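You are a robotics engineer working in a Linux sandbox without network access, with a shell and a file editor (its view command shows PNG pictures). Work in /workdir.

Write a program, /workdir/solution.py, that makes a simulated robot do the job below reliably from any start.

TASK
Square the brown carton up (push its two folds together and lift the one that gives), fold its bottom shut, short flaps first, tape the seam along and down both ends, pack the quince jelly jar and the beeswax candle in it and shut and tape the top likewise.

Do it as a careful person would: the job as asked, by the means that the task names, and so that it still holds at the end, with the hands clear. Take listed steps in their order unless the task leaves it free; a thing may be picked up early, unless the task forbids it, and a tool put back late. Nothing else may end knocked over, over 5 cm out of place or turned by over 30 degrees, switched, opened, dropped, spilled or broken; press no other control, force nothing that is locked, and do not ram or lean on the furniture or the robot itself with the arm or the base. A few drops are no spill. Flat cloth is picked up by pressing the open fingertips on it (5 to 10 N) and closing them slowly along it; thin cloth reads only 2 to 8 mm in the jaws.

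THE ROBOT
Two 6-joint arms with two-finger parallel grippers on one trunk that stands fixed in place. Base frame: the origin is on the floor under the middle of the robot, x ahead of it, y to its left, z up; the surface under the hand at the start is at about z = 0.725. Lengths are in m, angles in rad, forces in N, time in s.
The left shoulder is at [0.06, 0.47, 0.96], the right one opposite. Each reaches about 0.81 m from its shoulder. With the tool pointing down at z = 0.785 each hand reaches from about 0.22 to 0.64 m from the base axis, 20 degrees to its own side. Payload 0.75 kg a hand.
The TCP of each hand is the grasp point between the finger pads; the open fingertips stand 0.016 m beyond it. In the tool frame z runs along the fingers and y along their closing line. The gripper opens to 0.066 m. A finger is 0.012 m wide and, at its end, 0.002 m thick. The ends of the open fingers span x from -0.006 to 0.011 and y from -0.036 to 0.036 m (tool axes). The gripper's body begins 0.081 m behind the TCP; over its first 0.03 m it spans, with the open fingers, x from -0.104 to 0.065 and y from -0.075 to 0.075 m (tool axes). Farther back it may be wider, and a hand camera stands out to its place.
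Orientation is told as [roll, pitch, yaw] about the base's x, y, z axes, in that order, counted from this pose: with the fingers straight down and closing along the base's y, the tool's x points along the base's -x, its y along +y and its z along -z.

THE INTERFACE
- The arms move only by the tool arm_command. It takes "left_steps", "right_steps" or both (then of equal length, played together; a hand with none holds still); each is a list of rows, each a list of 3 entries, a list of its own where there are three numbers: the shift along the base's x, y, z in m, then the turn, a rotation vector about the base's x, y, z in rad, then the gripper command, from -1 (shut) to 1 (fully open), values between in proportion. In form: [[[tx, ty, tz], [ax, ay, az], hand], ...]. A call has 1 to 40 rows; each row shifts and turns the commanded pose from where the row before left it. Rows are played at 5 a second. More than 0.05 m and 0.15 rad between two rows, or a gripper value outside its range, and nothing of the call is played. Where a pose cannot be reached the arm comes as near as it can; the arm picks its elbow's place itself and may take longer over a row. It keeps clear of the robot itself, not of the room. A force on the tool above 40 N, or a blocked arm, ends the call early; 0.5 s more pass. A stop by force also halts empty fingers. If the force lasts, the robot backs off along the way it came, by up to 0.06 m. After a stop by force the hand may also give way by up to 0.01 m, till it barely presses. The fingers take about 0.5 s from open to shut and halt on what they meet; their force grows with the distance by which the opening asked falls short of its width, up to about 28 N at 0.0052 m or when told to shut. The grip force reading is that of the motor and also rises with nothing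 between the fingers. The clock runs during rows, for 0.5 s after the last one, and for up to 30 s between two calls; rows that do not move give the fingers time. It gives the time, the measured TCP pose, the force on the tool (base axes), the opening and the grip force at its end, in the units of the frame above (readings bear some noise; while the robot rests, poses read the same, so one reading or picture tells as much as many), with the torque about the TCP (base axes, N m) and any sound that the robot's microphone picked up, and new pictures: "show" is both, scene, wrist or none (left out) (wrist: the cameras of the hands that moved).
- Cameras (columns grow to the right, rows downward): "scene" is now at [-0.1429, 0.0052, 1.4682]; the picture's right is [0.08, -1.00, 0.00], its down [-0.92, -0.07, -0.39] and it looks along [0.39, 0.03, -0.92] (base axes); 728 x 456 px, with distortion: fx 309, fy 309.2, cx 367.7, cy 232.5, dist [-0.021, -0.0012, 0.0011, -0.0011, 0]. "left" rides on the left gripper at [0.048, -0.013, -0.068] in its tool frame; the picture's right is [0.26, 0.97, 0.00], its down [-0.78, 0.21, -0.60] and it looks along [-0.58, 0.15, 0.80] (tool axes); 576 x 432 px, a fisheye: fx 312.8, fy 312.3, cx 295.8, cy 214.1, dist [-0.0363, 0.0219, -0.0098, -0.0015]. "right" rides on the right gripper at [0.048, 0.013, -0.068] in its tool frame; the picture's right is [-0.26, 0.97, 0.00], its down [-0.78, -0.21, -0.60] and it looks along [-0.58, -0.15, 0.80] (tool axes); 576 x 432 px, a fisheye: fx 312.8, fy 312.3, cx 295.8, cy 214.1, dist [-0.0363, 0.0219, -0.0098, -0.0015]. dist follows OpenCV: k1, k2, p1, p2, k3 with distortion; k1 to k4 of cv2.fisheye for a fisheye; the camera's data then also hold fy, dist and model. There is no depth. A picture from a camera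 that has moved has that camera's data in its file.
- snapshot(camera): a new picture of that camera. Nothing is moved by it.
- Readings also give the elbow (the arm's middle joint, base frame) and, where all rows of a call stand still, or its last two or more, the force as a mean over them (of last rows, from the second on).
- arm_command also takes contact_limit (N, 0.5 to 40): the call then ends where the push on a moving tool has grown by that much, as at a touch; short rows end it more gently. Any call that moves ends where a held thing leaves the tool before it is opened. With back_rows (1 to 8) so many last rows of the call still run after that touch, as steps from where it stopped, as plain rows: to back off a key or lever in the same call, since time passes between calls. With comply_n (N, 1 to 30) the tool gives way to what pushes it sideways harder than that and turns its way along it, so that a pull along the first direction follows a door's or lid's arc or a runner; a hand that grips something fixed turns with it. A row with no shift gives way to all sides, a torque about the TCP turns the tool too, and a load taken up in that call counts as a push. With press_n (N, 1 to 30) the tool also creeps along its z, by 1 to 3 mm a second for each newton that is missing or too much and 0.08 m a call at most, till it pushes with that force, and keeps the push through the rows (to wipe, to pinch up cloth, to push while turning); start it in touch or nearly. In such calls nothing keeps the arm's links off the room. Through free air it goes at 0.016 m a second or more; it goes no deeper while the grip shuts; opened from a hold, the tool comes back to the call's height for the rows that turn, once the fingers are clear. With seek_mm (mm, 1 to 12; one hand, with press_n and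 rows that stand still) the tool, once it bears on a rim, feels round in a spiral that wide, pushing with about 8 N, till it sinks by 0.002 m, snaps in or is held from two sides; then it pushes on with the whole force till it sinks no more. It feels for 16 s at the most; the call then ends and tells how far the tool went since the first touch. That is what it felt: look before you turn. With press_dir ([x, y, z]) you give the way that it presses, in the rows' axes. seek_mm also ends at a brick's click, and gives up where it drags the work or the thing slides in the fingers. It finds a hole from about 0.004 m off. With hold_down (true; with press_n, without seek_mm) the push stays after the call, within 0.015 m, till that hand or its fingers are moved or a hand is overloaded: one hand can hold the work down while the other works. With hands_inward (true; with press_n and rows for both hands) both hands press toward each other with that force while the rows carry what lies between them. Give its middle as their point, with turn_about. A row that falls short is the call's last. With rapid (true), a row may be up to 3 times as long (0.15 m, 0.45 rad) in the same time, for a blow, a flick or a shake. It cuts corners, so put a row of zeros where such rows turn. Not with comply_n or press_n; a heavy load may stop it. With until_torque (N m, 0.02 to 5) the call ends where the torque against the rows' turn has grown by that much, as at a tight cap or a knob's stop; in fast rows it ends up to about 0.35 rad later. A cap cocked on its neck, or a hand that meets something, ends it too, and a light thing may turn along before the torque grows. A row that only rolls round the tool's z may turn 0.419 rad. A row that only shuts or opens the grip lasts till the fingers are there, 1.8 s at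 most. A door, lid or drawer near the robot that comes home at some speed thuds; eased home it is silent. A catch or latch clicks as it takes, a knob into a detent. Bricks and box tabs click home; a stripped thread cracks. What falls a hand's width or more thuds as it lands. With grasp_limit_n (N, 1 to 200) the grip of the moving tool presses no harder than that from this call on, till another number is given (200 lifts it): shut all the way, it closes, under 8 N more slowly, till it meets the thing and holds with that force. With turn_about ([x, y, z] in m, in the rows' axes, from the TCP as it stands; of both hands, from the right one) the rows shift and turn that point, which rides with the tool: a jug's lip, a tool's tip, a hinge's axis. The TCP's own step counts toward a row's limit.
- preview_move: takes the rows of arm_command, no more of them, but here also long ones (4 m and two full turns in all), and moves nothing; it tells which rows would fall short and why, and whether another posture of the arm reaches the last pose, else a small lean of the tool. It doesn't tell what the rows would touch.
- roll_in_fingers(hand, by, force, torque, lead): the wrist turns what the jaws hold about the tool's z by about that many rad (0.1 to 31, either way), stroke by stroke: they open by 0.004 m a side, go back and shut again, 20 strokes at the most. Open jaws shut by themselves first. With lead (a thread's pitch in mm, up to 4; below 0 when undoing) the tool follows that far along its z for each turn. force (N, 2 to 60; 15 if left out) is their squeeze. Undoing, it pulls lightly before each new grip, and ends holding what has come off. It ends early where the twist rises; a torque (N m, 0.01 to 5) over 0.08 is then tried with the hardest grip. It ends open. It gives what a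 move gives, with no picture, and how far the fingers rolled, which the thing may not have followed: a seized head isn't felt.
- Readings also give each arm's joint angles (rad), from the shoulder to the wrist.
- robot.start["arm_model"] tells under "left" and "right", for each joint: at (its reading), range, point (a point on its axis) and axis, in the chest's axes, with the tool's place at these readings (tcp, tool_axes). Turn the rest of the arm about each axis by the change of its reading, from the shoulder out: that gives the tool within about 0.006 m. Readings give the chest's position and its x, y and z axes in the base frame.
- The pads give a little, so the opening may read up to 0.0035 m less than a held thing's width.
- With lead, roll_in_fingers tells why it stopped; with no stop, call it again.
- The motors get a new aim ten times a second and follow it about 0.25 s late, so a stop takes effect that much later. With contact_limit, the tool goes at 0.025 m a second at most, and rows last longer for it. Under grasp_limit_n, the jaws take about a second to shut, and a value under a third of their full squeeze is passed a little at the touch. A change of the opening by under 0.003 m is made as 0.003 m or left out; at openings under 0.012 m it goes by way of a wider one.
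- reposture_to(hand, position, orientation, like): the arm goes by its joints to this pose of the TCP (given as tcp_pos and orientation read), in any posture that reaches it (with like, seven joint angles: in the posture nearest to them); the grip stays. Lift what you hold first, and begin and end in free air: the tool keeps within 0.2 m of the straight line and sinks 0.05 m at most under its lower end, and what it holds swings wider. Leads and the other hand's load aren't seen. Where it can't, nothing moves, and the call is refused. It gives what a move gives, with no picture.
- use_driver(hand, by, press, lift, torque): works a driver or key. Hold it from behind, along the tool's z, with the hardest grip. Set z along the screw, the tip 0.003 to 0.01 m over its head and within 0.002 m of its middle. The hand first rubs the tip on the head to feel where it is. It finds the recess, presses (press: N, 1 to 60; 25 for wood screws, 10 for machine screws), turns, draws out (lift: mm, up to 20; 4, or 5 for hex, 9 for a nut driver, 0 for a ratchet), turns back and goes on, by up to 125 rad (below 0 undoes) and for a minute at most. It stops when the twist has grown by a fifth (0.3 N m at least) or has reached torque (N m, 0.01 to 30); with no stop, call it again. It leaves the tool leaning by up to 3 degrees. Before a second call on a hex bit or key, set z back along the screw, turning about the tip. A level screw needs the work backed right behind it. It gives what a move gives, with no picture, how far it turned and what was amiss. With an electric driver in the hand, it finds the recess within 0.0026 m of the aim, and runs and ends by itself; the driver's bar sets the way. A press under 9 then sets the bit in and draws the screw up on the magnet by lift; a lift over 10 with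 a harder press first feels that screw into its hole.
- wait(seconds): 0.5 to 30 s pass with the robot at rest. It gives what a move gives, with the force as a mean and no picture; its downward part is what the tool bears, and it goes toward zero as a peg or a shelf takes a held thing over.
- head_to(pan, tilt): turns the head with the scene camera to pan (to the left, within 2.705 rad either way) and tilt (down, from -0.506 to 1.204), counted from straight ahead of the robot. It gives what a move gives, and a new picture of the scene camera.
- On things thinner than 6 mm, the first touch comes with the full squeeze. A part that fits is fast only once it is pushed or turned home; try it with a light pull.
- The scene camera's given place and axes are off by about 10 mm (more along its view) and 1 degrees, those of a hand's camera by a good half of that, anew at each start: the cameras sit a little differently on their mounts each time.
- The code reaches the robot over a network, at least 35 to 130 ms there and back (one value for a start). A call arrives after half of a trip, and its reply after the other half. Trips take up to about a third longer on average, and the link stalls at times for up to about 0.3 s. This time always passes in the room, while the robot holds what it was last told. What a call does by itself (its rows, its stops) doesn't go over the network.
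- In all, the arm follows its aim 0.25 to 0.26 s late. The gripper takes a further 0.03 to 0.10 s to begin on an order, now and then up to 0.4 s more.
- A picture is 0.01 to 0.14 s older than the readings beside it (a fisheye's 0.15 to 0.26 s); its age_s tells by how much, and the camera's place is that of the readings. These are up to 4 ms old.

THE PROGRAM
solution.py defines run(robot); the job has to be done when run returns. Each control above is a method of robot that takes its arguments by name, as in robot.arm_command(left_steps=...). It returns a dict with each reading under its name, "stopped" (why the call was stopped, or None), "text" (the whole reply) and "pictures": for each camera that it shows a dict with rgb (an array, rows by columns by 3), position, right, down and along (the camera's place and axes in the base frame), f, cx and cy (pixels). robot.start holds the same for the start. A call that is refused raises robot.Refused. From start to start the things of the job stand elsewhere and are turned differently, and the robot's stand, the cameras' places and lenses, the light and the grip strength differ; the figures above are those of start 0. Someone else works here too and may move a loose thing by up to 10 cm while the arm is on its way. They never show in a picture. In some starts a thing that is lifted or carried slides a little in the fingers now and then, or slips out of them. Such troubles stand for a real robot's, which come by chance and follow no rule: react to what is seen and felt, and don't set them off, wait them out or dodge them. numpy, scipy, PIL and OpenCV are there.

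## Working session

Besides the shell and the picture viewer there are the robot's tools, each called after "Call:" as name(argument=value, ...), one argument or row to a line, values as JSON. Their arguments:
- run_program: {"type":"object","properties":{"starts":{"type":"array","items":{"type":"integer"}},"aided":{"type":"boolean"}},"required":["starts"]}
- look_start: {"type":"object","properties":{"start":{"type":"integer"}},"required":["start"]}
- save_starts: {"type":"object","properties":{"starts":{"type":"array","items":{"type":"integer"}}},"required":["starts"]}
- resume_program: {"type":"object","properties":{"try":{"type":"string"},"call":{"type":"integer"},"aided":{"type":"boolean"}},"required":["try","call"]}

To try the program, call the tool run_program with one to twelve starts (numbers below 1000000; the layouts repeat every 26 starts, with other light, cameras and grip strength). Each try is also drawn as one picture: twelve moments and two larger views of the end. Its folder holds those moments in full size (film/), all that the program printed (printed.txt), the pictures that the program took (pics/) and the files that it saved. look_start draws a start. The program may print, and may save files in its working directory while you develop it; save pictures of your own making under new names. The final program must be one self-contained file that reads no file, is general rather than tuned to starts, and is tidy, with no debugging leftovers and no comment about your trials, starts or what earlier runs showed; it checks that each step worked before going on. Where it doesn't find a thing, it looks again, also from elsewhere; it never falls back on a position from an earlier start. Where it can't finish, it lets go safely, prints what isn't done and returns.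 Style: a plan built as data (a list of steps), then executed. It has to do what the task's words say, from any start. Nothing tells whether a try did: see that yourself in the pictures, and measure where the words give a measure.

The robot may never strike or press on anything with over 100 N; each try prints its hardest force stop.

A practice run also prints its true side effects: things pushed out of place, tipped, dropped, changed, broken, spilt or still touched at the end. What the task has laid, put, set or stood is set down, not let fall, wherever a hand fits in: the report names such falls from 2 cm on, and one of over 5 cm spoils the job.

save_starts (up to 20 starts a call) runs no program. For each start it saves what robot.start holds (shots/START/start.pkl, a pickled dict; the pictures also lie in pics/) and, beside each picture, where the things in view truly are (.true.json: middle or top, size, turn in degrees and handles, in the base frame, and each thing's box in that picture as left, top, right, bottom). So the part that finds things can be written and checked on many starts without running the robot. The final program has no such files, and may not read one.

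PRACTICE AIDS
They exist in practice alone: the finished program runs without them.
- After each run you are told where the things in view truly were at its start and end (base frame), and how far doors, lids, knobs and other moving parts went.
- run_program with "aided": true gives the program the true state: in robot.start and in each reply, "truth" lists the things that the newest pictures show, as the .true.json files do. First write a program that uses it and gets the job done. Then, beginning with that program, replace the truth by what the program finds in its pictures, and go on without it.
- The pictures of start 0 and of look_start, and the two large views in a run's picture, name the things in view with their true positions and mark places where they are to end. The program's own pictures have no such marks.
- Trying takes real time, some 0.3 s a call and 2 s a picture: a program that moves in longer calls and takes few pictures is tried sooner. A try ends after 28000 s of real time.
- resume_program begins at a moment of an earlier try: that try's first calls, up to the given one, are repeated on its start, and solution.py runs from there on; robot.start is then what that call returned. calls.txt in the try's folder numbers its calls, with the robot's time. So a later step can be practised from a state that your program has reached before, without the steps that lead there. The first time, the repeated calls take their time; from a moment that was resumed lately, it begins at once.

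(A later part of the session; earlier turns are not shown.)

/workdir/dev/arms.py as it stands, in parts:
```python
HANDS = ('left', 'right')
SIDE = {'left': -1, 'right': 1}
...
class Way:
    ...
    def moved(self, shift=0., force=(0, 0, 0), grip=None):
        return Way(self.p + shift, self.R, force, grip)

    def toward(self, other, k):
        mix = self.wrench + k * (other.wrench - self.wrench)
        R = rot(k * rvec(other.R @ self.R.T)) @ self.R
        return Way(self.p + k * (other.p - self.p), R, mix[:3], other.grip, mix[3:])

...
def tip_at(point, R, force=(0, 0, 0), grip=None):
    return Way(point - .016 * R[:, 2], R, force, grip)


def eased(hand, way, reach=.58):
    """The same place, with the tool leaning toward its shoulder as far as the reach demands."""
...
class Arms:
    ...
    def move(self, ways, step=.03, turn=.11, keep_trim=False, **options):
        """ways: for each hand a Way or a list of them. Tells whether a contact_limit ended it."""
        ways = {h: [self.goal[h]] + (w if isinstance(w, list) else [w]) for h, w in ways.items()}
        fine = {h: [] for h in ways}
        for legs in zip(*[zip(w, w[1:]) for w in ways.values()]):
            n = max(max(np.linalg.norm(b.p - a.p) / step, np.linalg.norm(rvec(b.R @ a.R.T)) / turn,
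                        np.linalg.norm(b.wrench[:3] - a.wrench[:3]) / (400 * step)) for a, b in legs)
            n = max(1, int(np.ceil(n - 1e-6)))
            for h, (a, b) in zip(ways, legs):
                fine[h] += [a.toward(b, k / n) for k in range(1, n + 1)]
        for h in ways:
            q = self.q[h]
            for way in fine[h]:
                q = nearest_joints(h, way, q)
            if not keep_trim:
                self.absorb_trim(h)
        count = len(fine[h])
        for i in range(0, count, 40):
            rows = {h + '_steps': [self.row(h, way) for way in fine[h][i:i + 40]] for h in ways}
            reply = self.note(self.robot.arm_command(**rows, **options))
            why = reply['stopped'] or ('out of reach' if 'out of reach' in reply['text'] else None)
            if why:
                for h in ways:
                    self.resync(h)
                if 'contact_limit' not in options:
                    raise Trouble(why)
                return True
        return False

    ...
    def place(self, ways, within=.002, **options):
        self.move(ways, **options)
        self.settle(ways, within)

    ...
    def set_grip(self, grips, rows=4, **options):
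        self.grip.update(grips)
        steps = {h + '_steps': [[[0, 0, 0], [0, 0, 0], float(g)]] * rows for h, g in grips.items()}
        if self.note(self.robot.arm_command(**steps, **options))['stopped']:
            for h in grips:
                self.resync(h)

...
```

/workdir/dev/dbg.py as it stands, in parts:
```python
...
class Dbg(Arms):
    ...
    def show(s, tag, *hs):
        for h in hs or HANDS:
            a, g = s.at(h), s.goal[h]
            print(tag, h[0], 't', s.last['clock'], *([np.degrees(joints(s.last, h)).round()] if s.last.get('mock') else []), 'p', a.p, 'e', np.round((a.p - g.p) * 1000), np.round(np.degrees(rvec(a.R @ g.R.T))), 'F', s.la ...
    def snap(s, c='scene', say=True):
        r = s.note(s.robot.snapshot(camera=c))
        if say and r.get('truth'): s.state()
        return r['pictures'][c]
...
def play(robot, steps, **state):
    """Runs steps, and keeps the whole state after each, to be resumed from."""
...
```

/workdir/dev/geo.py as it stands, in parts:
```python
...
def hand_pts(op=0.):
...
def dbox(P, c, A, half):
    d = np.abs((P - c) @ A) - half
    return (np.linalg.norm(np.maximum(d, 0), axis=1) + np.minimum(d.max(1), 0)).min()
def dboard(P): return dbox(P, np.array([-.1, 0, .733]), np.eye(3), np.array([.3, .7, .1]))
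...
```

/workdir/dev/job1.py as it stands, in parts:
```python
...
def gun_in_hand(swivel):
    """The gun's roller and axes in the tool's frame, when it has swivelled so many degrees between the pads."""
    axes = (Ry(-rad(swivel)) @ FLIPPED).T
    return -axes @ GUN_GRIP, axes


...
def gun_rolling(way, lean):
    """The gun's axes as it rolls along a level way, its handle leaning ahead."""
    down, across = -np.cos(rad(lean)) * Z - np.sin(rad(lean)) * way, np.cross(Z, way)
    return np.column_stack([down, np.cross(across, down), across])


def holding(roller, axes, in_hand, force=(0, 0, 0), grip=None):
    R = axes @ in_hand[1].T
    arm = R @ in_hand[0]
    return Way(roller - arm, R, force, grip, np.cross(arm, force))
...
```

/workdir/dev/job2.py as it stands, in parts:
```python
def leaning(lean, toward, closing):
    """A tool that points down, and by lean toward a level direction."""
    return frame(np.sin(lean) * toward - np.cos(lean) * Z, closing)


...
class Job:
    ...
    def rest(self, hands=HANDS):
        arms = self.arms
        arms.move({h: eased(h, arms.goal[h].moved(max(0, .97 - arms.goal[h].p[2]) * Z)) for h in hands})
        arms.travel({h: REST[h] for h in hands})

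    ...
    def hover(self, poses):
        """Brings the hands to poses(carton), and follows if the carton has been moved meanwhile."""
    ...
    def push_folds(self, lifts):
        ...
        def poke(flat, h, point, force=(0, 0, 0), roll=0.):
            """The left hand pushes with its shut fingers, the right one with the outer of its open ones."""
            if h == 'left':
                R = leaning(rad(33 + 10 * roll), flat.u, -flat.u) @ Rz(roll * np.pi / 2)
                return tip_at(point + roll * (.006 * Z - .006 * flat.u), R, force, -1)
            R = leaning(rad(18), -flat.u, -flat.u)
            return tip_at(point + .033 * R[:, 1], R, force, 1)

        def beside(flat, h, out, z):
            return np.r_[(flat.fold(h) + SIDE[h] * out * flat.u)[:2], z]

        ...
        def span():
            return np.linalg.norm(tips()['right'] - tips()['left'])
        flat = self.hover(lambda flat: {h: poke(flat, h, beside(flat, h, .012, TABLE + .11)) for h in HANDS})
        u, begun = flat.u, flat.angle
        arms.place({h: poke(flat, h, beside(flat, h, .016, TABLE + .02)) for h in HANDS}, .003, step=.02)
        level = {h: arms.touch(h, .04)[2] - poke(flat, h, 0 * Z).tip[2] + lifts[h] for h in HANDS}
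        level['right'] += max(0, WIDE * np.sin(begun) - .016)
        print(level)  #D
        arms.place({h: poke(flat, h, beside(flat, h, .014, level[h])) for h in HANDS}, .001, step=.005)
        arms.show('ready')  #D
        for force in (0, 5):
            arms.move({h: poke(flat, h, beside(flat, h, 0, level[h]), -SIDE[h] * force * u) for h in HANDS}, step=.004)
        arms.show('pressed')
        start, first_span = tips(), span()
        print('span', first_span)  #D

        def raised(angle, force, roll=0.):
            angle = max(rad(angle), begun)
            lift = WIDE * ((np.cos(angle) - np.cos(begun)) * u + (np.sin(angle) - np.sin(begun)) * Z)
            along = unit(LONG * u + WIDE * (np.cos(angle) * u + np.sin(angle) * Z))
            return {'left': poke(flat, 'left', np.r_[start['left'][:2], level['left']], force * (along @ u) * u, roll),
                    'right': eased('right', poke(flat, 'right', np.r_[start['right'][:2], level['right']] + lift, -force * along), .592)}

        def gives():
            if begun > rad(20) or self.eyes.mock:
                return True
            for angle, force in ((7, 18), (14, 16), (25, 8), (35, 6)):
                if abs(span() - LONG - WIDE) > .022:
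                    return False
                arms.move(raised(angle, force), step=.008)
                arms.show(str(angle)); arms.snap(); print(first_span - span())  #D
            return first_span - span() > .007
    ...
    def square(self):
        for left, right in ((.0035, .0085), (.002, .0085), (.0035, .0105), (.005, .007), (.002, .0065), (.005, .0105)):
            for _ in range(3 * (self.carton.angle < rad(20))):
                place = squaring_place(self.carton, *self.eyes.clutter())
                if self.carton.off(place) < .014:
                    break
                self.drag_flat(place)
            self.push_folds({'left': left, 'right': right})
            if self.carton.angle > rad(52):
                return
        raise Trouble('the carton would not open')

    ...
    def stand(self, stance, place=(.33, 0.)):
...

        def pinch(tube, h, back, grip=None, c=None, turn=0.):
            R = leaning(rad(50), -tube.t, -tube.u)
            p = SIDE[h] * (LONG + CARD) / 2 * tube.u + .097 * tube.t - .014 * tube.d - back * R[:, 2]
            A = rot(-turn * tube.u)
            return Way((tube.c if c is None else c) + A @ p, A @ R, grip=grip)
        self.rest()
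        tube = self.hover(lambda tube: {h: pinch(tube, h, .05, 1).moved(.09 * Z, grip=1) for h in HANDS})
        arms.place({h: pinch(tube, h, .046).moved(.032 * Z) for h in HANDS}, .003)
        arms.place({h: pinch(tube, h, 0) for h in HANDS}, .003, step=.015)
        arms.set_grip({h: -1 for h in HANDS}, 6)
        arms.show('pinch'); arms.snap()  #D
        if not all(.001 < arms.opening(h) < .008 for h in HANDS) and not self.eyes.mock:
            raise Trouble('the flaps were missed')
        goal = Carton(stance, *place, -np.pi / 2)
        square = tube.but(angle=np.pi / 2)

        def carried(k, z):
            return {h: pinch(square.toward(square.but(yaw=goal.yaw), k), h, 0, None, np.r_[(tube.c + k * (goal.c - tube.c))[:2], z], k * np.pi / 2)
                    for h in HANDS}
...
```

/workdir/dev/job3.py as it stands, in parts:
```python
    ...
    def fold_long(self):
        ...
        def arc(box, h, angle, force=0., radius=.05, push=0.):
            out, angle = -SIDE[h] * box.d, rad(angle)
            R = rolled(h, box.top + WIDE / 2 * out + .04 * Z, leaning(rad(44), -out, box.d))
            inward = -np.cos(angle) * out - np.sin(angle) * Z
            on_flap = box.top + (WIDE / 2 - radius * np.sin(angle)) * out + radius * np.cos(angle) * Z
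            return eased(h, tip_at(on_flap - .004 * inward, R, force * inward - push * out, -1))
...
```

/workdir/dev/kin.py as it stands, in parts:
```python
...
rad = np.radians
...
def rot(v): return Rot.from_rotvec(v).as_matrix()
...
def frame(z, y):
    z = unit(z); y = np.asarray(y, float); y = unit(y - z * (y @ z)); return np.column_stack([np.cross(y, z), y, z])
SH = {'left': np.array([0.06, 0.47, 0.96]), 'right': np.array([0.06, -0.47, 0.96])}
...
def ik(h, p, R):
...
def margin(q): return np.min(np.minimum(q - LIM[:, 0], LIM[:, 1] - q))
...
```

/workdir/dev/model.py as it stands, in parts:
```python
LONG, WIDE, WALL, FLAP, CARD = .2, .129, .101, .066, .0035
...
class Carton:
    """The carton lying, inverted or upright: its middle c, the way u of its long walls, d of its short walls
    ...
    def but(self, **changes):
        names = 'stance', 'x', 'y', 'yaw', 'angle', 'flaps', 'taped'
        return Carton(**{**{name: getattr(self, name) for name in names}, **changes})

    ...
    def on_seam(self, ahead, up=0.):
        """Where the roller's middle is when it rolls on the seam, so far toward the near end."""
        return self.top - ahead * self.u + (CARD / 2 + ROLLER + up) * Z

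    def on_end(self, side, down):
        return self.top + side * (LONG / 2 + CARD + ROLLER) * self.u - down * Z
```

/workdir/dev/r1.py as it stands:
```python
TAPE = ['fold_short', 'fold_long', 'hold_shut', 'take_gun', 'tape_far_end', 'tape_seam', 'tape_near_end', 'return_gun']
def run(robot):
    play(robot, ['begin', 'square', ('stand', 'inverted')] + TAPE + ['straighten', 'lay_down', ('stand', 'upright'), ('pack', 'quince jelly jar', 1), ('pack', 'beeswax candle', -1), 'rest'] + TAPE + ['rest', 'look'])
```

View /workdir/v/a.png

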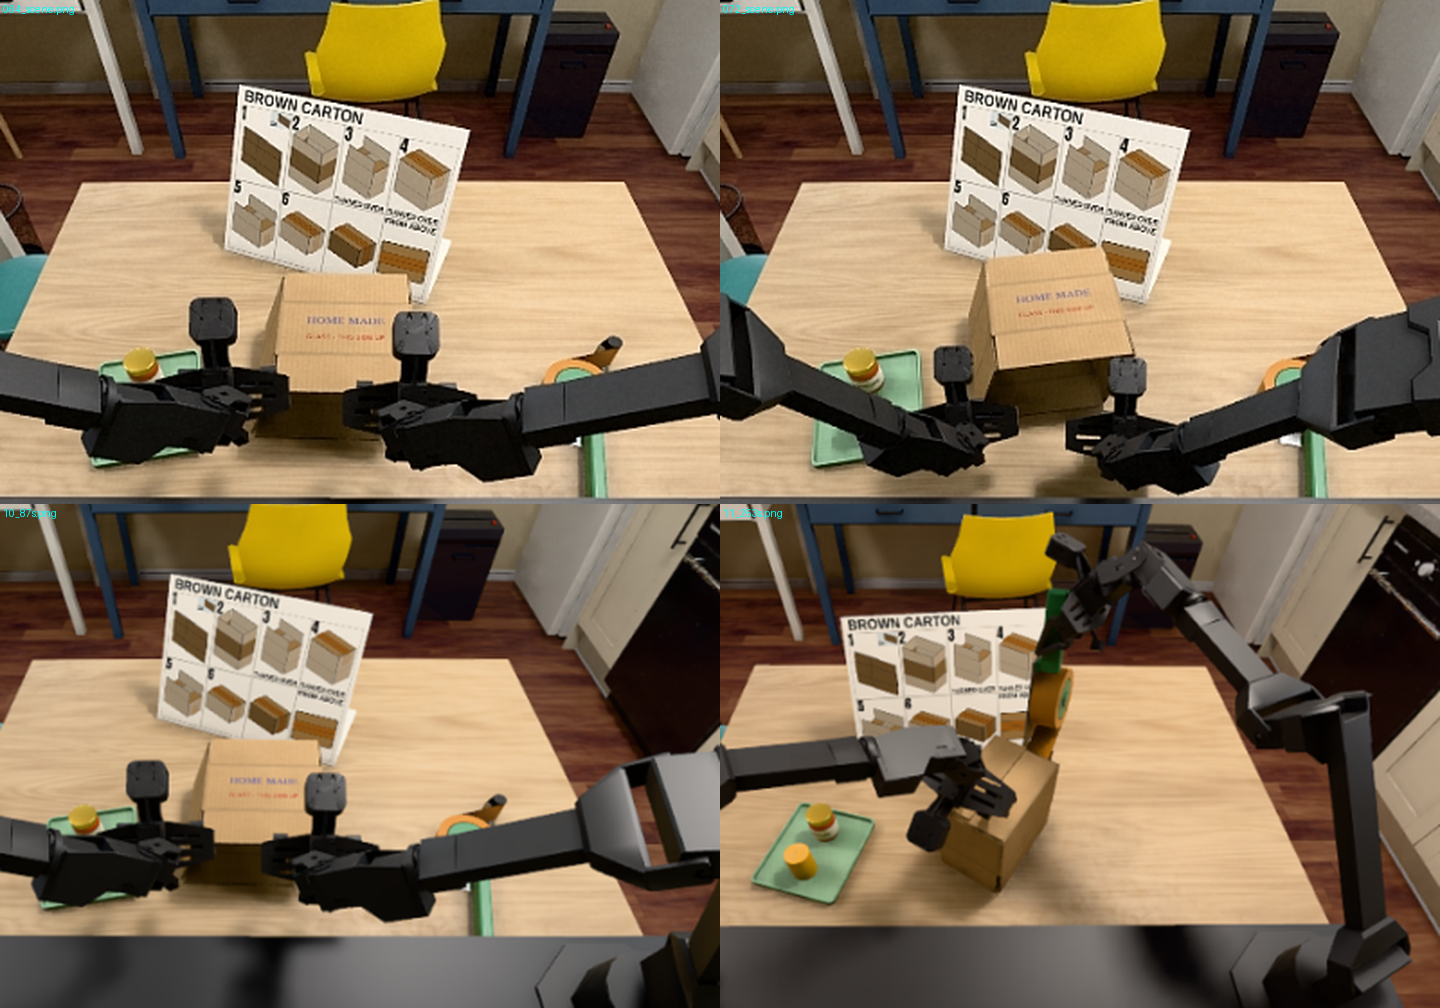

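```bash
cd /workdir/dev; cat > t16.py <<'E'
exec(open('kin.py').read()); exec(open('arms.py').read()); exec(open('model.py').read()); exec(open('job1.py').read())
from geo import *
np.set_printoptions(precision=3, suppress=True, linewidth=200)
H = hand_pts(.066)
for xc in (.43, .445):
    edge = xc - .1165
    for s in (-.025, -.012, 0, .012, .022, .032):
        best = []
        for lean in range(25, 56, 5):
            for z in np.arange(.762, .815, .005):
                R = frame([np.sin(rad(lean)), 0, -np.cos(rad(lean))], Y); P = np.array([edge + s, 0, z]) + (H - [0, 0, .016]) @ R.T
                b = dboard(P); t = dbox(P * [1, 0, 1], np.array([xc, 0, .852]), np.eye(3), np.array([.1165, 1, .003]))
                best.append((round(min(b, t), 3), lean, round(z, 3), round(b, 3), round(t, 3)))
        print(xc, s, sorted(best)[-1], sorted(best)[-2])
print()
def poses(box):
    return [(box.on_seam(-.1295, .008), -8), (box.on_end(1, .045), -8), (box.on_seam(-.093, .014), 13), (box.on_seam(.058), 15), (box.on_seam(.094), 54), (box.on_end(-1, .05), 54), (box.on_end(-1, .03) - .05 * box.u, 30), (box.on_seam(.14, .02) - .13 * box.d, 10)]
for stance, places in (('inverted', [(.41, -.05, -33), (.395, -.06, -33), (.39, -.07, -36), (.385, -.05, -40)]), ('upright', [(.425, -.055, -33), (.42, -.06, -36)])):
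  for x, y, yaw in places:
    box = Carton(stance, x, y, rad(yaw))
    for sw in (26, 38, 50):
        out = []
        for p, lean in poses(box):
            w = holding(p, gun_rolling(-box.u, lean), gun_in_hand(sw)); r = np.linalg.norm(w.p - .2 * w.R[:, 2] - SH['right']); q = ik('right', w.p, w.R)
            out.append('%.3f/%2.0f' % (r, np.degrees(margin(q[0])) if q else -99))
        print(stance, x, y, yaw, sw, *out)
E
python3 t16.py
```

```text
0.43 -0.025 (np.float64(0.027), 25, np.float64(0.812), np.float64(0.029), np.float64(0.027)) (np.float64(0.024), 25, np.float64(0.807), np.float64(0.024), np.float64(0.029))
0.43 -0.012 (np.float64(0.017), 30, np.float64(0.812), np.float64(0.021), np.float64(0.017)) (np.float64(0.017), 25, np.float64(0.802), np.float64(0.02), np.float64(0.017))
0.43 0 (np.float64(0.014), 30, np.float64(0.787), np.float64(0.014), np.float64(0.014)) (np.float64(0.013), 30, np.float64(0.792), np.float64(0.014), np.float64(0.013))
0.43 0.012 (np.float64(0.009), 35, np.float64(0.782), np.float64(0.009), np.float64(0.011)) (np.float64(0.009), 35, np.float64(0.777), np.float64(0.009), np.float64(0.012))
0.43 0.022 (np.float64(0.014), 40, np.float64(0.767), np.float64(0.015), np.float64(0.014)) (np.float64(0.014), 40, np.float64(0.762), np.float64(0.015), np.float64(0.014))
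0.43 0.032 (np.float64(0.015), 50, np.float64(0.777), np.float64(0.015), np.float64(0.015)) (np.float64(0.012), 50, np.float64(0.772), np.float64(0.012), np.float64(0.017))
0.445 -0.025 (np.float64(0.027), 25, np.float64(0.812), np.float64(0.031), np.float64(0.027)) (np.float64(0.026), 25, np.float64(0.807), np.float64(0.026), np.float64(0.029))
0.445 -0.012 (np.float64(0.021), 25, np.float64(0.787), np.float64(0.022), np.float64(0.021)) (np.float64(0.021), 25, np.float64(0.782), np.float64(0.021), np.float64(0.022))
0.445 0 (np.float64(0.018), 30, np.float64(0.777), np.float64(0.018), np.float64(0.018)) (np.float64(0.017), 35, np.float64(0.792), np.float64(0.017), np.float64(0.017))
0.445 0.012 (np.float64(0.02), 40, np.float64(0.772), np.float64(0.02), np.float64(0.021)) (np.float64(0.02), 40, np.float64(0.767), np.float64(0.02), np.float64(0.024))
0.445 0.022 (np.float64(0.022), 45, np.float64(0.762), np.float64(0.022), np.float64(0.022)) (np.float64(0.021), 45, np.float64(0.767), np.float64(0.025), np.float64(0.021))
0.445 0.032 (np.float64(0.017), 50, np.float64(0.772), np.float64(0.021), np.float64(0.017)) (np.float64(0.017), 50, np.float64(0.767), np.float64(0.017), np.float64(0.02))

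inverted 0.41 -0.05 -33 26 0.513/50 0.479/49 0.463/63 0.438/66 0.465/49 0.461/41 0.460/53 0.362/60
inverted 0.41 -0.05 -33 38 0.548/46 0.512/47 0.498/60 0.476/63 0.504/44 0.499/37 0.498/49 0.403/70
inverted 0.41 -0.05 -33 50 0.586/36 0.548/41 0.536/54 0.517/57 0.545/36 0.540/31 0.538/43 0.444/68
inverted 0.395 -0.06 -33 26 0.498/54 0.462/52 0.448/67 0.425/69 0.455/50 0.452/43 0.450/55 0.353/58
inverted 0.395 -0.06 -33 38 0.533/50 0.495/50 0.483/64 0.464/66 0.495/45 0.491/39 0.488/51 0.394/68
inverted 0.395 -0.06 -33 50 0.571/42 0.532/45 0.521/58 0.505/60 0.536/38 0.531/32 0.529/45 0.436/67
inverted 0.39 -0.07 -36 26 0.478/58 0.442/56 0.435/70 0.421/70 0.463/49 0.461/41 0.457/53 0.356/59
inverted 0.39 -0.07 -36 38 0.514/54 0.476/54 0.471/67 0.460/67 0.503/44 0.500/37 0.495/50 0.397/68
inverted 0.39 -0.07 -36 50 0.553/48 0.513/50 0.510/61 0.501/61 0.545/36 0.541/30 0.535/44 0.437/64
inverted 0.385 -0.05 -40 26 0.465/61 0.429/59 0.437/69 0.443/65 0.506/41 0.506/33 0.497/46 0.385/66
inverted 0.385 -0.05 -40 38 0.502/57 0.464/57 0.474/66 0.482/62 0.546/34 0.545/27 0.534/41 0.425/73
inverted 0.385 -0.05 -40 50 0.542/51 0.503/52 0.515/60 0.523/56 0.587/23 0.586/18 0.574/33 0.464/61
upright 0.425 -0.055 -33 26 0.499/45 0.472/42 0.440/59 0.411/62 0.444/44 0.449/35 0.437/48 0.319/50
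upright 0.425 -0.055 -33 38 0.531/42 0.501/41 0.472/57 0.446/60 0.482/40 0.485/32 0.472/46 0.359/59
upright 0.425 -0.055 -33 50 0.567/36 0.535/37 0.508/53 0.486/56 0.522/34 0.524/27 0.511/42 0.400/69
upright 0.42 -0.06 -36 26 0.480/49 0.453/46 0.428/61 0.410/62 0.457/42 0.463/33 0.448/47 0.325/52
upright 0.42 -0.06 -36 38 0.513/47 0.483/45 0.461/60 0.446/60 0.495/38 0.500/29 0.483/44 0.364/61
upright 0.42 -0.06 -36 50 0.549/41 0.518/41 0.499/55 0.486/56 0.536/31 0.539/24 0.522/39 0.405/71
```

```bash
cd /workdir/dev; python3 - <<'E'
s=open('job2.py').read()
old=s[s.index("        def pinch(tube, h, back"):s.index("        arms.set_grip({h: -1 for h in HANDS}, 6)")]
new='''        def pinch(tube, h, lean=50, deep=.032, up=-.024, grip=None, c=None, turn=0.):
            R, A = leaning(rad(lean), -tube.t, -tube.u), rot(-turn * tube.u)
            tip = SIDE[h] * (LONG + CARD) / 2 * tube.u + (WALL / 2 + FLAP - deep) * tube.t + up * tube.d
            return tip_at((tube.c if c is None else c) + A @ tip, A @ R, grip=grip)
        self.rest()
        tube = self.hover(lambda tube: {h: pinch(tube, h, 25, -.025, .015).moved(.09 * Z, grip=1) for h in HANDS})
        arms.place({h: pinch(tube, h, 25, -.025, .015) for h in HANDS}, .004)
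        arms.place({h: [pinch(tube, h, *stage) for stage in ((28, -.012, .003), (32, 0, -.008), (39, .012, -.018), (45, .022, -.023), ())]
                    for h in HANDS}, .003, step=.01, turn=.06)
'''
s=s.replace(old,new)
s=s.replace("pinch(square.toward(square.but(yaw=goal.yaw), k), h, 0, None, np.r_[(tube.c + k * (goal.c - tube.c))[:2], z], k * np.pi / 2)","pinch(square.toward(square.but(yaw=goal.yaw), k), h, c=np.r_[(tube.c + k * (goal.c - tube.c))[:2], z], turn=k * np.pi / 2)")
# squaring with the fingertips on the table
s=s.replace("""        for force in (0, 5):
            arms.move({h: poke(flat, h, beside(flat, h, 0, level[h]), -SIDE[h] * force * u) for h in HANDS}, step=.004)
""","""        down = {'left': 5 * Z, 'right': 3 * Z * (begun < rad(5))}
        arms.move({h: [poke(flat, h, beside(flat, h, out, level[h]), -SIDE[h] * force * u - down[h]) for out, force in ((.012, 0), (0, 1), (0, 6))]
                   for h in HANDS}, step=.004)
""")
s=s.replace("force * (along @ u) * u, roll),","force * (along @ u) * u - (1 - roll) * down['left'], roll),")
s=s.replace("for left, right in ((.0035, .0085), (.002, .0085), (.0035, .0105), (.005, .007), (.002, .0065), (.005, .0105)):","for left, right in ((.002, .003), (.002, .005), (.001, .001), (.003, .007)):")
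s=s.replace("""                arms.show(str(angle)); arms.snap(); print(first_span - span())  #D""","""                arms.show(str(angle)); arms.snap(); print(first_span - span())  #D""")
open('job2.py','w').write(s)
s=open('arms.py').read()
s=s.replace("fine[h] += [a.toward(b, k / n) for k in range(1, n + 1)]","fine[h] += [eased(h, a.toward(b, k / n), .59) for k in range(1, n + 1)]")
open('arms.py','w').write(s)
s=open('job2.py').read()
s=s.replace("""'right': eased('right', poke(flat, 'right', np.r_[start['right'][:2], level['right']] + lift, -force * along), .592)}""","""'right': poke(flat, 'right', np.r_[start['right'][:2], level['right']] + lift, -force * along)}""")
open('job2.py','w').write(s)
E
sed -i "s/^TAPING = .*/TAPING = {'inverted': dict(x=.395, y=-.06, yaw=rad(-36)), 'upright': dict(x=.425, y=-.055, yaw=rad(-36))}/" job1.py
cp r1.py full.py; ./mk.sh model.py truth.py job1.py job2.py job3.py job4.py job5.py full.py;  NEAR=.012 python3 mock.py ../shots/4 2>&1 | grep -E '##|!!!|Error|Trouble|line' | grep -v 'gun-box\|gun-table'; for n in $(seq 0 25); do echo -n "$n "; NEAR=-.1 python3 mock.py ../shots/$n 2>&1 | grep -E '!!!|Error|>.Trouble'; done
```

```text
   ## near push_folds:573 {'right-table': 0.008}
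   ## near push_folds:597 {'left-table': 0.011}
   ## near stand:650 {'right-board': 0.009}
   ## near stand:651 {'right-board': 0.007}
   ## near rest:510 {'left-travel': 0.008}
   ## near tape_seam:868 {'left-box': -0.026}
   ## near tape_near_end:882 {'left-box': 0.006}
   ## near tape_near_end:891 {'left-box': 0.009}
   ## near fold_long:717 {'right-q5': 0.011}
   ## near fold_long:717 {'right-q5': 0.011}
   ## near fold_long:718 {'right-q5': 0.009}
   ## near fold_long:720 {'right-q5': 0.009}
   ## near fold_long:722 {'right-q5': 0.009}
   ## near fold_long:726 {'right-q5': 0.009}
   ## near hold_shut:739 {'left-board': 0.002}
   ## near tape_seam:868 {'left-board': 0.0, 'left-box': -0.022}
   ## near tape_near_end:882 {'left-box': 0.003}
   ## near tape_near_end:891 {'left-box': 0.007}
0 1 2 3 4 5 6 7 8 9 10 11 12 13 14 15 16 17 18 19 20 21 22 23 24 25 
```

```bash
cd /workdir/dev; sed -i 's/leaning(rad(44), -out, box.d)/leaning(rad(41 - 5 * SIDE[h]), -out, box.d)/' job3.py; ./mk.sh model.py truth.py job1.py job2.py job3.py job4.py job5.py full.py;  NEAR=.02 python3 mock.py ../shots/4 2>&1 | grep -E 'fold_long|!!!'
cat > r1.py <<'E'
def run(robot):
    play(robot, ['begin', 'square', ('stand', 'inverted'), 'fold_short'])
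E
./mk.sh model.py truth.py job1.py job2.py job3.py job4.py job5.py r1.py
```

```text
==== STEP fold_long t 111.5
==== STEP fold_long t 473.2
```

Call:
run_program(
  starts=[4,2,9,15],
  aided=true,
)

```text
start 4: the program ran to its end; ended at 48 s after 34 calls; force stops 0; side effects: gift carton is still touched; gift carton right is still touched; gift carton left is still touched; picture: runs/075_start4/film.png
truly, at the start (base frame, m): brown carton middle [0.389, 0.033, 0.727], turned -124.0 degrees; quince jelly jar middle [0.434, 0.303, 0.763], turned -93.0 degrees; brown carton inside top [0.352, 0.058, 0.793], turned -124.0 degrees; beeswax candle middle [0.344, 0.308, 0.76], turned -3.0 degrees; brown carton back wall middle [0.315, -0.074, 0.735], turned to 178.0 degrees (shut 90.0, open 0.0); brown carton left wall middle [0.409, 0.062, 0.733], turned to 2.0 degrees (shut 90.0, open 0.0); brown carton back bottom flap middle [0.246, -0.027, 0.735], turned to 0.0 degrees (shut 90.0, open 0.0); brown carton back top flap middle [0.384, -0.122, 0.735], turned to 0.0 degrees (shut 90.0, open 0.0); brown carton front bottom flap middle [0.32, 0.08, 0.727], turned to 0.0 degrees (shut 90.0, open 0.0); brown carton front top flap middle [0.458, -0.015, 0.727], turned to 0.0 degrees (shut 90.0, open 0.0); brown carton left bottom flap middle [0.343, 0.107, 0.733], turned to 0.0 degrees (shut 90.0, open 0.0); brown carton left top flap middle [0.474, 0.017, 0.733], turned to 0.0 degrees (shut 90.0, open 0.0); gift tray middle [0.389, 0.306, 0.732], turned -93.0 degrees; green tape gun middle [0.381, -0.32, 0.754], turned 25.0 degrees; carton leaflet middle [0.741, -0.002, 0.858], turned -86.0 degrees
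truly, at the end (base frame, m): brown carton middle [0.476, 0.065, 0.729], turned -108.0 degrees; quince jelly jar middle [0.434, 0.303, 0.763], turned -93.0 degrees; brown carton inside top [0.435, 0.079, 0.797], turned -108.0 degrees; beeswax candle middle [0.344, 0.308, 0.76], turned -3.0 degrees; brown carton back wall middle [0.435, -0.058, 0.738], turned to 178.0 degrees (shut 90.0, open 0.0); brown carton left wall middle [0.487, 0.098, 0.735], turned to 2.0 degrees (shut 90.0, open 0.0); brown carton back bottom flap middle [0.356, -0.032, 0.74], turned to 0.0 degrees (shut 90.0, open 0.0); brown carton left top flap middle [0.563, 0.073, 0.734], turned to 0.0 degrees (shut 90.0, open 0.0); brown carton left bottom flap middle [0.412, 0.124, 0.737], turned to 0.0 degrees (shut 90.0, open 0.0); brown carton back top flap middle [0.515, -0.085, 0.737], turned to 0.0 degrees (shut 90.0, open 0.0); brown carton front top flap middle [0.556, 0.039, 0.728], turned to 0.0 degrees (shut 90.0, open 0.0); brown carton front bottom flap middle [0.397, 0.092, 0.731], turned to 0.1 degrees (shut 90.0, open 0.0); green tape gun middle [0.381, -0.32, 0.754], turned 25.0 degrees; gift tray middle [0.389, 0.306, 0.732], turned -93.0 degrees; carton leaflet middle [0.741, -0.002, 0.858], turned -86.0 degrees
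truly, parts that move: brown carton back wall turns from 90 (shut) to 0 (open) degrees: 178 at the start, 178 to 178 on the way, 178 at the end; brown carton left wall turns from 90 (shut) to 0 (open) degrees: 2 at the start, 2 to 2 on the way, 2 at the end; brown carton back bottom flap turns from 90 (shut) to 0 (open) degrees: 0 at the start, 0 to 0 on the way, 0 at the end; brown carton back top flap turns from 90 (shut) to 0 (open) degrees: 0 at the start, 0 to 0 on the way, 0 at the end; brown carton front bottom flap turns from 90 (shut) to 0 (open) degrees: 0 at the start, 0 to 0.1 on the way, 0.1 at the end; brown carton front top flap turns from 90 (shut) to 0 (open) degrees: 0 at the start, 0 to 0 on the way, 0 at the end; brown carton left bottom flap turns from 90 (shut) to 0 (open) degrees: 0 at the start, 0 to 0 on the way, 0 at the end; brown carton left top flap turns from 90 (shut) to 0 (open) degrees: 0 at the start, 0 to 0 on the way, 0 at the end
EXC Trouble('stopped in row 1 (left hand): the arm was blocked; the commanded pose is now the measured one') at play:307 square:617 push_folds:595 gives:592 mov

start 2: the program ran to its end; ended at 50 s after 36 calls; force stops 1, the hardest at 40 N; side effects: gift carton is still touched; gift carton right is still touched; picture: runs/075_start2/film.png
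truly, at the start (base frame, m): brown carton middle [0.407, 0.024, 0.727], turned -120.0 degrees; quince jelly jar middle [0.427, 0.318, 0.763], turned -79.0 degrees; brown carton inside top [0.368, 0.046, 0.793], turned -120.0 degrees; beeswax candle middle [0.339, 0.301, 0.76], turned 11.0 degrees; gift tray middle [0.383, 0.31, 0.732], turned -79.0 degrees; brown carton back bottom flap middle [0.27, -0.047, 0.735], turned to 0.0 degrees (shut 90.0, open 0.0); brown carton back wall middle [0.343, -0.089, 0.735], turned to 178.0 degrees (shut 90.0, open 0.0); brown carton front bottom flap middle [0.334, 0.066, 0.727], turned to 0.0 degrees (shut 90.0, open 0.0); brown carton left bottom flap middle [0.355, 0.094, 0.733], turned to 0.0 degrees (shut 90.0, open 0.0); brown carton left wall middle [0.425, 0.055, 0.733], turned to 2.0 degrees (shut 90.0, open 0.0); brown carton back top flap middle [0.416, -0.13, 0.735], turned to 0.0 degrees (shut 90.0, open 0.0); brown carton front top flap middle [0.48, -0.017, 0.727], turned to 0.0 degrees (shut 90.0, open 0.0); brown carton left top flap middle [0.494, 0.015, 0.733], turned to 0.0 degrees (shut 90.0, open 0.0)
truly, at the end (base frame, m): brown carton middle [0.445, 0.048, 0.73], turned -92.0 degrees; quince jelly jar middle [0.427, 0.318, 0.763], turned -79.0 degrees; brown carton inside top [0.401, 0.051, 0.796], turned -92.0 degrees; beeswax candle middle [0.339, 0.301, 0.76], turned 11.0 degrees; brown carton left wall middle [0.447, 0.083, 0.735], turned to 2.0 degrees (shut 90.0, open 0.0); brown carton back wall middle [0.441, -0.082, 0.742], turned to 178.0 degrees (shut 90.0, open 0.0); brown carton left top flap middle [0.527, 0.08, 0.735], turned to 0.0 degrees (shut 90.0, open 0.0); brown carton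 back top flap middle [0.525, -0.085, 0.742], turned to 0.0 degrees (shut 90.0, open 0.0); brown carton left bottom flap middle [0.367, 0.086, 0.735], turned to 0.0 degrees (shut 90.0, open 0.0); brown carton back bottom flap middle [0.357, -0.079, 0.742], turned to 0.0 degrees (shut 90.0, open 0.0); brown carton front top flap middle [0.529, 0.045, 0.73], turned to 0.0 degrees (shut 90.0, open 0.0); brown carton front bottom flap middle [0.362, 0.05, 0.73], turned to 0.0 degrees (shut 90.0, open 0.0); gift tray middle [0.383, 0.31, 0.732], turned -79.0 degrees; green tape gun middle [0.349, -0.37, 0.754], turned -12.0 degrees; carton leaflet middle [0.775, 0.006, 0.858], turned -111.0 degrees
truly, parts that move: brown carton back bottom flap turns from 90 (shut) to 0 (open) degrees: 0 at the start, 0 to 0 on the way, 0 at the end; brown carton back wall turns from 90 (shut) to 0 (open) degrees: 178 at the start, 178 to 178 on the way, 178 at the end; brown carton front bottom flap turns from 90 (shut) to 0 (open) degrees: 0 at the start, 0 to 0 on the way, 0 at the end; brown carton left bottom flap turns from 90 (shut) to 0 (open) degrees: 0 at the start, 0 to 0 on the way, 0 at the end; brown carton left wall turns from 90 (shut) to 0 (open) degrees: 2 at the start, 2 to 2 on the way, 2 at the end; brown carton back top flap turns from 90 (shut) to 0 (open) degrees: 0 at the start, 0 to 0 on the way, 0 at the end; brown carton front top flap turns from 90 (shut) to 0 (open) degrees: 0 at the start, 0 to 0 on the way, 0 at the end; brown carton left top flap turns from 90 (shut) to 0 (open) degrees: 0 at the start, 0 to 0 on the way, 0 at the end
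EXC Trouble('stopped in row 2 (left hand): the force on the tool passed its limit at 40 N (the readings are from after the stop); the commanded pose is now the

start 9: the program ran to its end; ended at 57 s after 42 calls; force stops 1, the hardest at 40 N; side effects: gift carton is still touched; gift carton right is still touched; picture: runs/075_start9/film.png
truly, at the start (base frame, m): brown carton middle [0.401, 0.061, 0.727], turned -56.0 degrees; quince jelly jar middle [0.434, 0.303, 0.763], turned -82.0 degrees; brown carton inside top [0.364, 0.037, 0.793], turned -56.0 degrees; beeswax candle middle [0.345, 0.29, 0.76], turned 8.0 degrees; gift tray middle [0.389, 0.296, 0.732], turned -82.0 degrees; brown carton front bottom flap middle [0.331, 0.015, 0.727], turned to 0.0 degrees (shut 90.0, open 0.0); brown carton left bottom flap middle [0.315, 0.046, 0.733], turned to 0.0 degrees (shut 90.0, open 0.0); brown carton back bottom flap middle [0.403, -0.093, 0.735], turned to 0.0 degrees (shut 90.0, open 0.0); brown carton left wall middle [0.381, 0.091, 0.733], turned to 2.0 degrees (shut 90.0, open 0.0); brown carton back wall middle [0.473, -0.047, 0.735], turned to 178.0 degrees (shut 90.0, open 0.0); brown carton left top flap middle [0.448, 0.135, 0.733], turned to 0.0 degrees (shut 90.0, open 0.0); brown carton front top flap middle [0.47, 0.108, 0.727], turned to 0.0 degrees (shut 90.0, open 0.0); brown carton back top flap middle [0.543, 0.0, 0.735], turned to 0.0 degrees (shut 90.0, open 0.0); green tape gun middle [0.384, -0.358, 0.754], turned -14.0 degrees
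truly, at the end (base frame, m): brown carton middle [0.453, 0.026, 0.73], turned -88.0 degrees; quince jelly jar middle [0.434, 0.303, 0.763], turned -82.0 degrees; brown carton inside top [0.408, 0.027, 0.796], turned -88.0 degrees; beeswax candle middle [0.345, 0.29, 0.76], turned 8.0 degrees; brown carton left wall middle [0.452, 0.062, 0.735], turned to 2.0 degrees (shut 90.0, open 0.0); brown carton back wall middle [0.458, -0.103, 0.741], turned to 178.0 degrees (shut 90.0, open 0.0); brown carton left top flap middle [0.532, 0.065, 0.735], turned to 0.0 degrees (shut 90.0, open 0.0); brown carton back bottom flap middle [0.374, -0.106, 0.741], turned to 0.0 degrees (shut 90.0, open 0.0); brown carton back top flap middle [0.542, -0.1, 0.742], turned to 0.0 degrees (shut 90.0, open 0.0); brown carton left bottom flap middle [0.372, 0.059, 0.734], turned to 0.0 degrees (shut 90.0, open 0.0); brown carton front top flap middle [0.537, 0.03, 0.73], turned to 0.0 degrees (shut 90.0, open 0.0); brown carton front bottom flap middle [0.369, 0.023, 0.729], turned to 0.5 degrees (shut 90.0, open 0.0); gift tray middle [0.389, 0.296, 0.732], turned -82.0 degrees; green tape gun middle [0.384, -0.358, 0.754], turned -14.0 degrees; carton leaflet middle [0.767, 0.092, 0.858], turned -77.0 degrees
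truly, parts that move: brown carton front bottom flap turns from 90 (shut) to 0 (open) degrees: 0 at the start, 0 to 0.5 on the way, 0.5 at the end; brown carton left bottom flap turns from 90 (shut) to 0 (open) degrees: 0 at the start, 0 to 0 on the way, 0 at the end; brown carton back bottom flap turns from 90 (shut) to 0 (open) degrees: 0 at the start, 0 to 0 on the way, 0 at the end; brown carton left wall turns from 90 (shut) to 0 (open) degrees: 2 at the start, 2 to 2 on the way, 2 at the end; brown carton back wall turns from 90 (shut) to 0 (open) degrees: 178 at the start, 178 to 178 on the way, 178 at the end; brown carton left top flap turns from 90 (shut) to 0 (open) degrees: 0 at the start, 0 to 0 on the way, 0 at the end; brown carton front top flap turns from 90 (shut) to 0 (open) degrees: 0 at the start, 0 to 0 on the way, 0 at the end; brown carton back top flap turns from 90 (shut) to 0 (open) degrees: 0 at the start, 0 to 0 on the way, 0 at the end
EXC Trouble('stopped in row 1 (left hand): the force on the tool passed its limit at 40 N (the readings are from after the stop); the commanded pose is now the

start 15: the program ran to its end; ended at 174 s after 145 calls; force stops 0; side effects: none; picture: runs/075_start15/film.png
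truly, at the start (base frame, m): brown carton middle [0.408, 0.034, 0.727], turned -114.0 degrees; quince jelly jar middle [0.443, 0.326, 0.763], turned -83.0 degrees; brown carton inside top [0.367, 0.052, 0.793], turned -114.0 degrees; beeswax candle middle [0.354, 0.314, 0.76], turned 7.0 degrees; gift tray middle [0.399, 0.32, 0.732], turned -83.0 degrees; brown carton left bottom flap middle [0.349, 0.099, 0.733], turned to 0.0 degrees (shut 90.0, open 0.0); brown carton back bottom flap middle [0.278, -0.051, 0.735], turned to 0.0 degrees (shut 90.0, open 0.0); brown carton back wall middle [0.355, -0.085, 0.735], turned to 178.0 degrees (shut 90.0, open 0.0); brown carton front bottom flap middle [0.331, 0.068, 0.727], turned to 0.0 degrees (shut 90.0, open 0.0); brown carton left wall middle [0.422, 0.066, 0.733], turned to 2.0 degrees (shut 90.0, open 0.0); brown carton back top flap middle [0.432, -0.119, 0.735], turned to 0.0 degrees (shut 90.0, open 0.0); brown carton left top flap middle [0.495, 0.033, 0.733], turned to 0.0 degrees (shut 90.0, open 0.0); brown carton front top flap middle [0.484, 0.0, 0.727], turned to 0.0 degrees (shut 90.0, open 0.0)
truly, at the end (base frame, m): brown carton middle [0.478, 0.076, 0.727], turned -83.0 degrees; quince jelly jar middle [0.443, 0.326, 0.763], turned -83.0 degrees; brown carton inside top [0.434, 0.07, 0.793], turned -83.0 degrees; beeswax candle middle [0.354, 0.314, 0.76], turned 7.0 degrees; brown carton left wall middle [0.473, 0.111, 0.733], turned to 2.0 degrees (shut 90.0, open 0.0); brown carton left bottom flap middle [0.394, 0.1, 0.733], turned to 0.1 degrees (shut 90.0, open 0.0); brown carton left top flap middle [0.553, 0.121, 0.733], turned to 0.2 degrees (shut 90.0, open 0.0); brown carton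 front bottom flap middle [0.395, 0.065, 0.727], turned to 0.2 degrees (shut 90.0, open 0.0); brown carton front top flap middle [0.561, 0.086, 0.727], turned to 0.2 degrees (shut 90.0, open 0.0); gift tray middle [0.399, 0.32, 0.732], turned -83.0 degrees; brown carton right bottom flap middle [0.419, -0.098, 0.729], turned to 0.1 degrees (shut 90.0, open 0.0); brown carton back wall middle [0.494, -0.053, 0.735], turned to 178.0 degrees (shut 90.0, open 0.0); brown carton back bottom flap middle [0.411, -0.064, 0.735], turned to 0.3 degrees (shut 90.0, open 0.0); brown carton back top flap middle [0.577, -0.043, 0.735], turned to 0.4 degrees (shut 90.0, open 0.0); green tape gun middle [0.352, -0.321, 0.754], turned -24.0 degrees; carton leaflet middle [0.776, -0.03, 0.858], turned -71.0 degrees
truly, parts that move: brown carton left bottom flap turns from 90 (shut) to 0 (open) degrees: 0 at the start, -0.7 to 0.3 on the way, 0.1 at the end; brown carton back bottom flap turns from 90 (shut) to 0 (open) degrees: 0 at the start, -0.3 to 0.3 on the way, 0.3 at the end; brown carton back wall turns from 90 (shut) to 0 (open) degrees: 178 at the start, 178 to 178 on the way, 178 at the end; brown carton front bottom flap turns from 90 (shut) to 0 (open) degrees: 0 at the start, 0 to 0.8 on the way, 0.2 at the end; brown carton left wall turns from 90 (shut) to 0 (open) degrees: 2 at the start, 2 to 2 on the way, 2 at the end; brown carton back top flap turns from 90 (shut) to 0 (open) degrees: 0 at the start, 0 to 0.4 on the way, 0.4 at the end; brown carton left top flap turns from 90 (shut) to 0 (open) degrees: 0 at the start, 0 to 0.3 on the way, 0.2 at the end; brown carton front top flap turns from 90 (shut) to 0 (open) degrees: 0 at the start, 0 to 0.3 on the way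, 0.2 at the end
EXC Trouble('the carton would not open') at play:307 square:620
```

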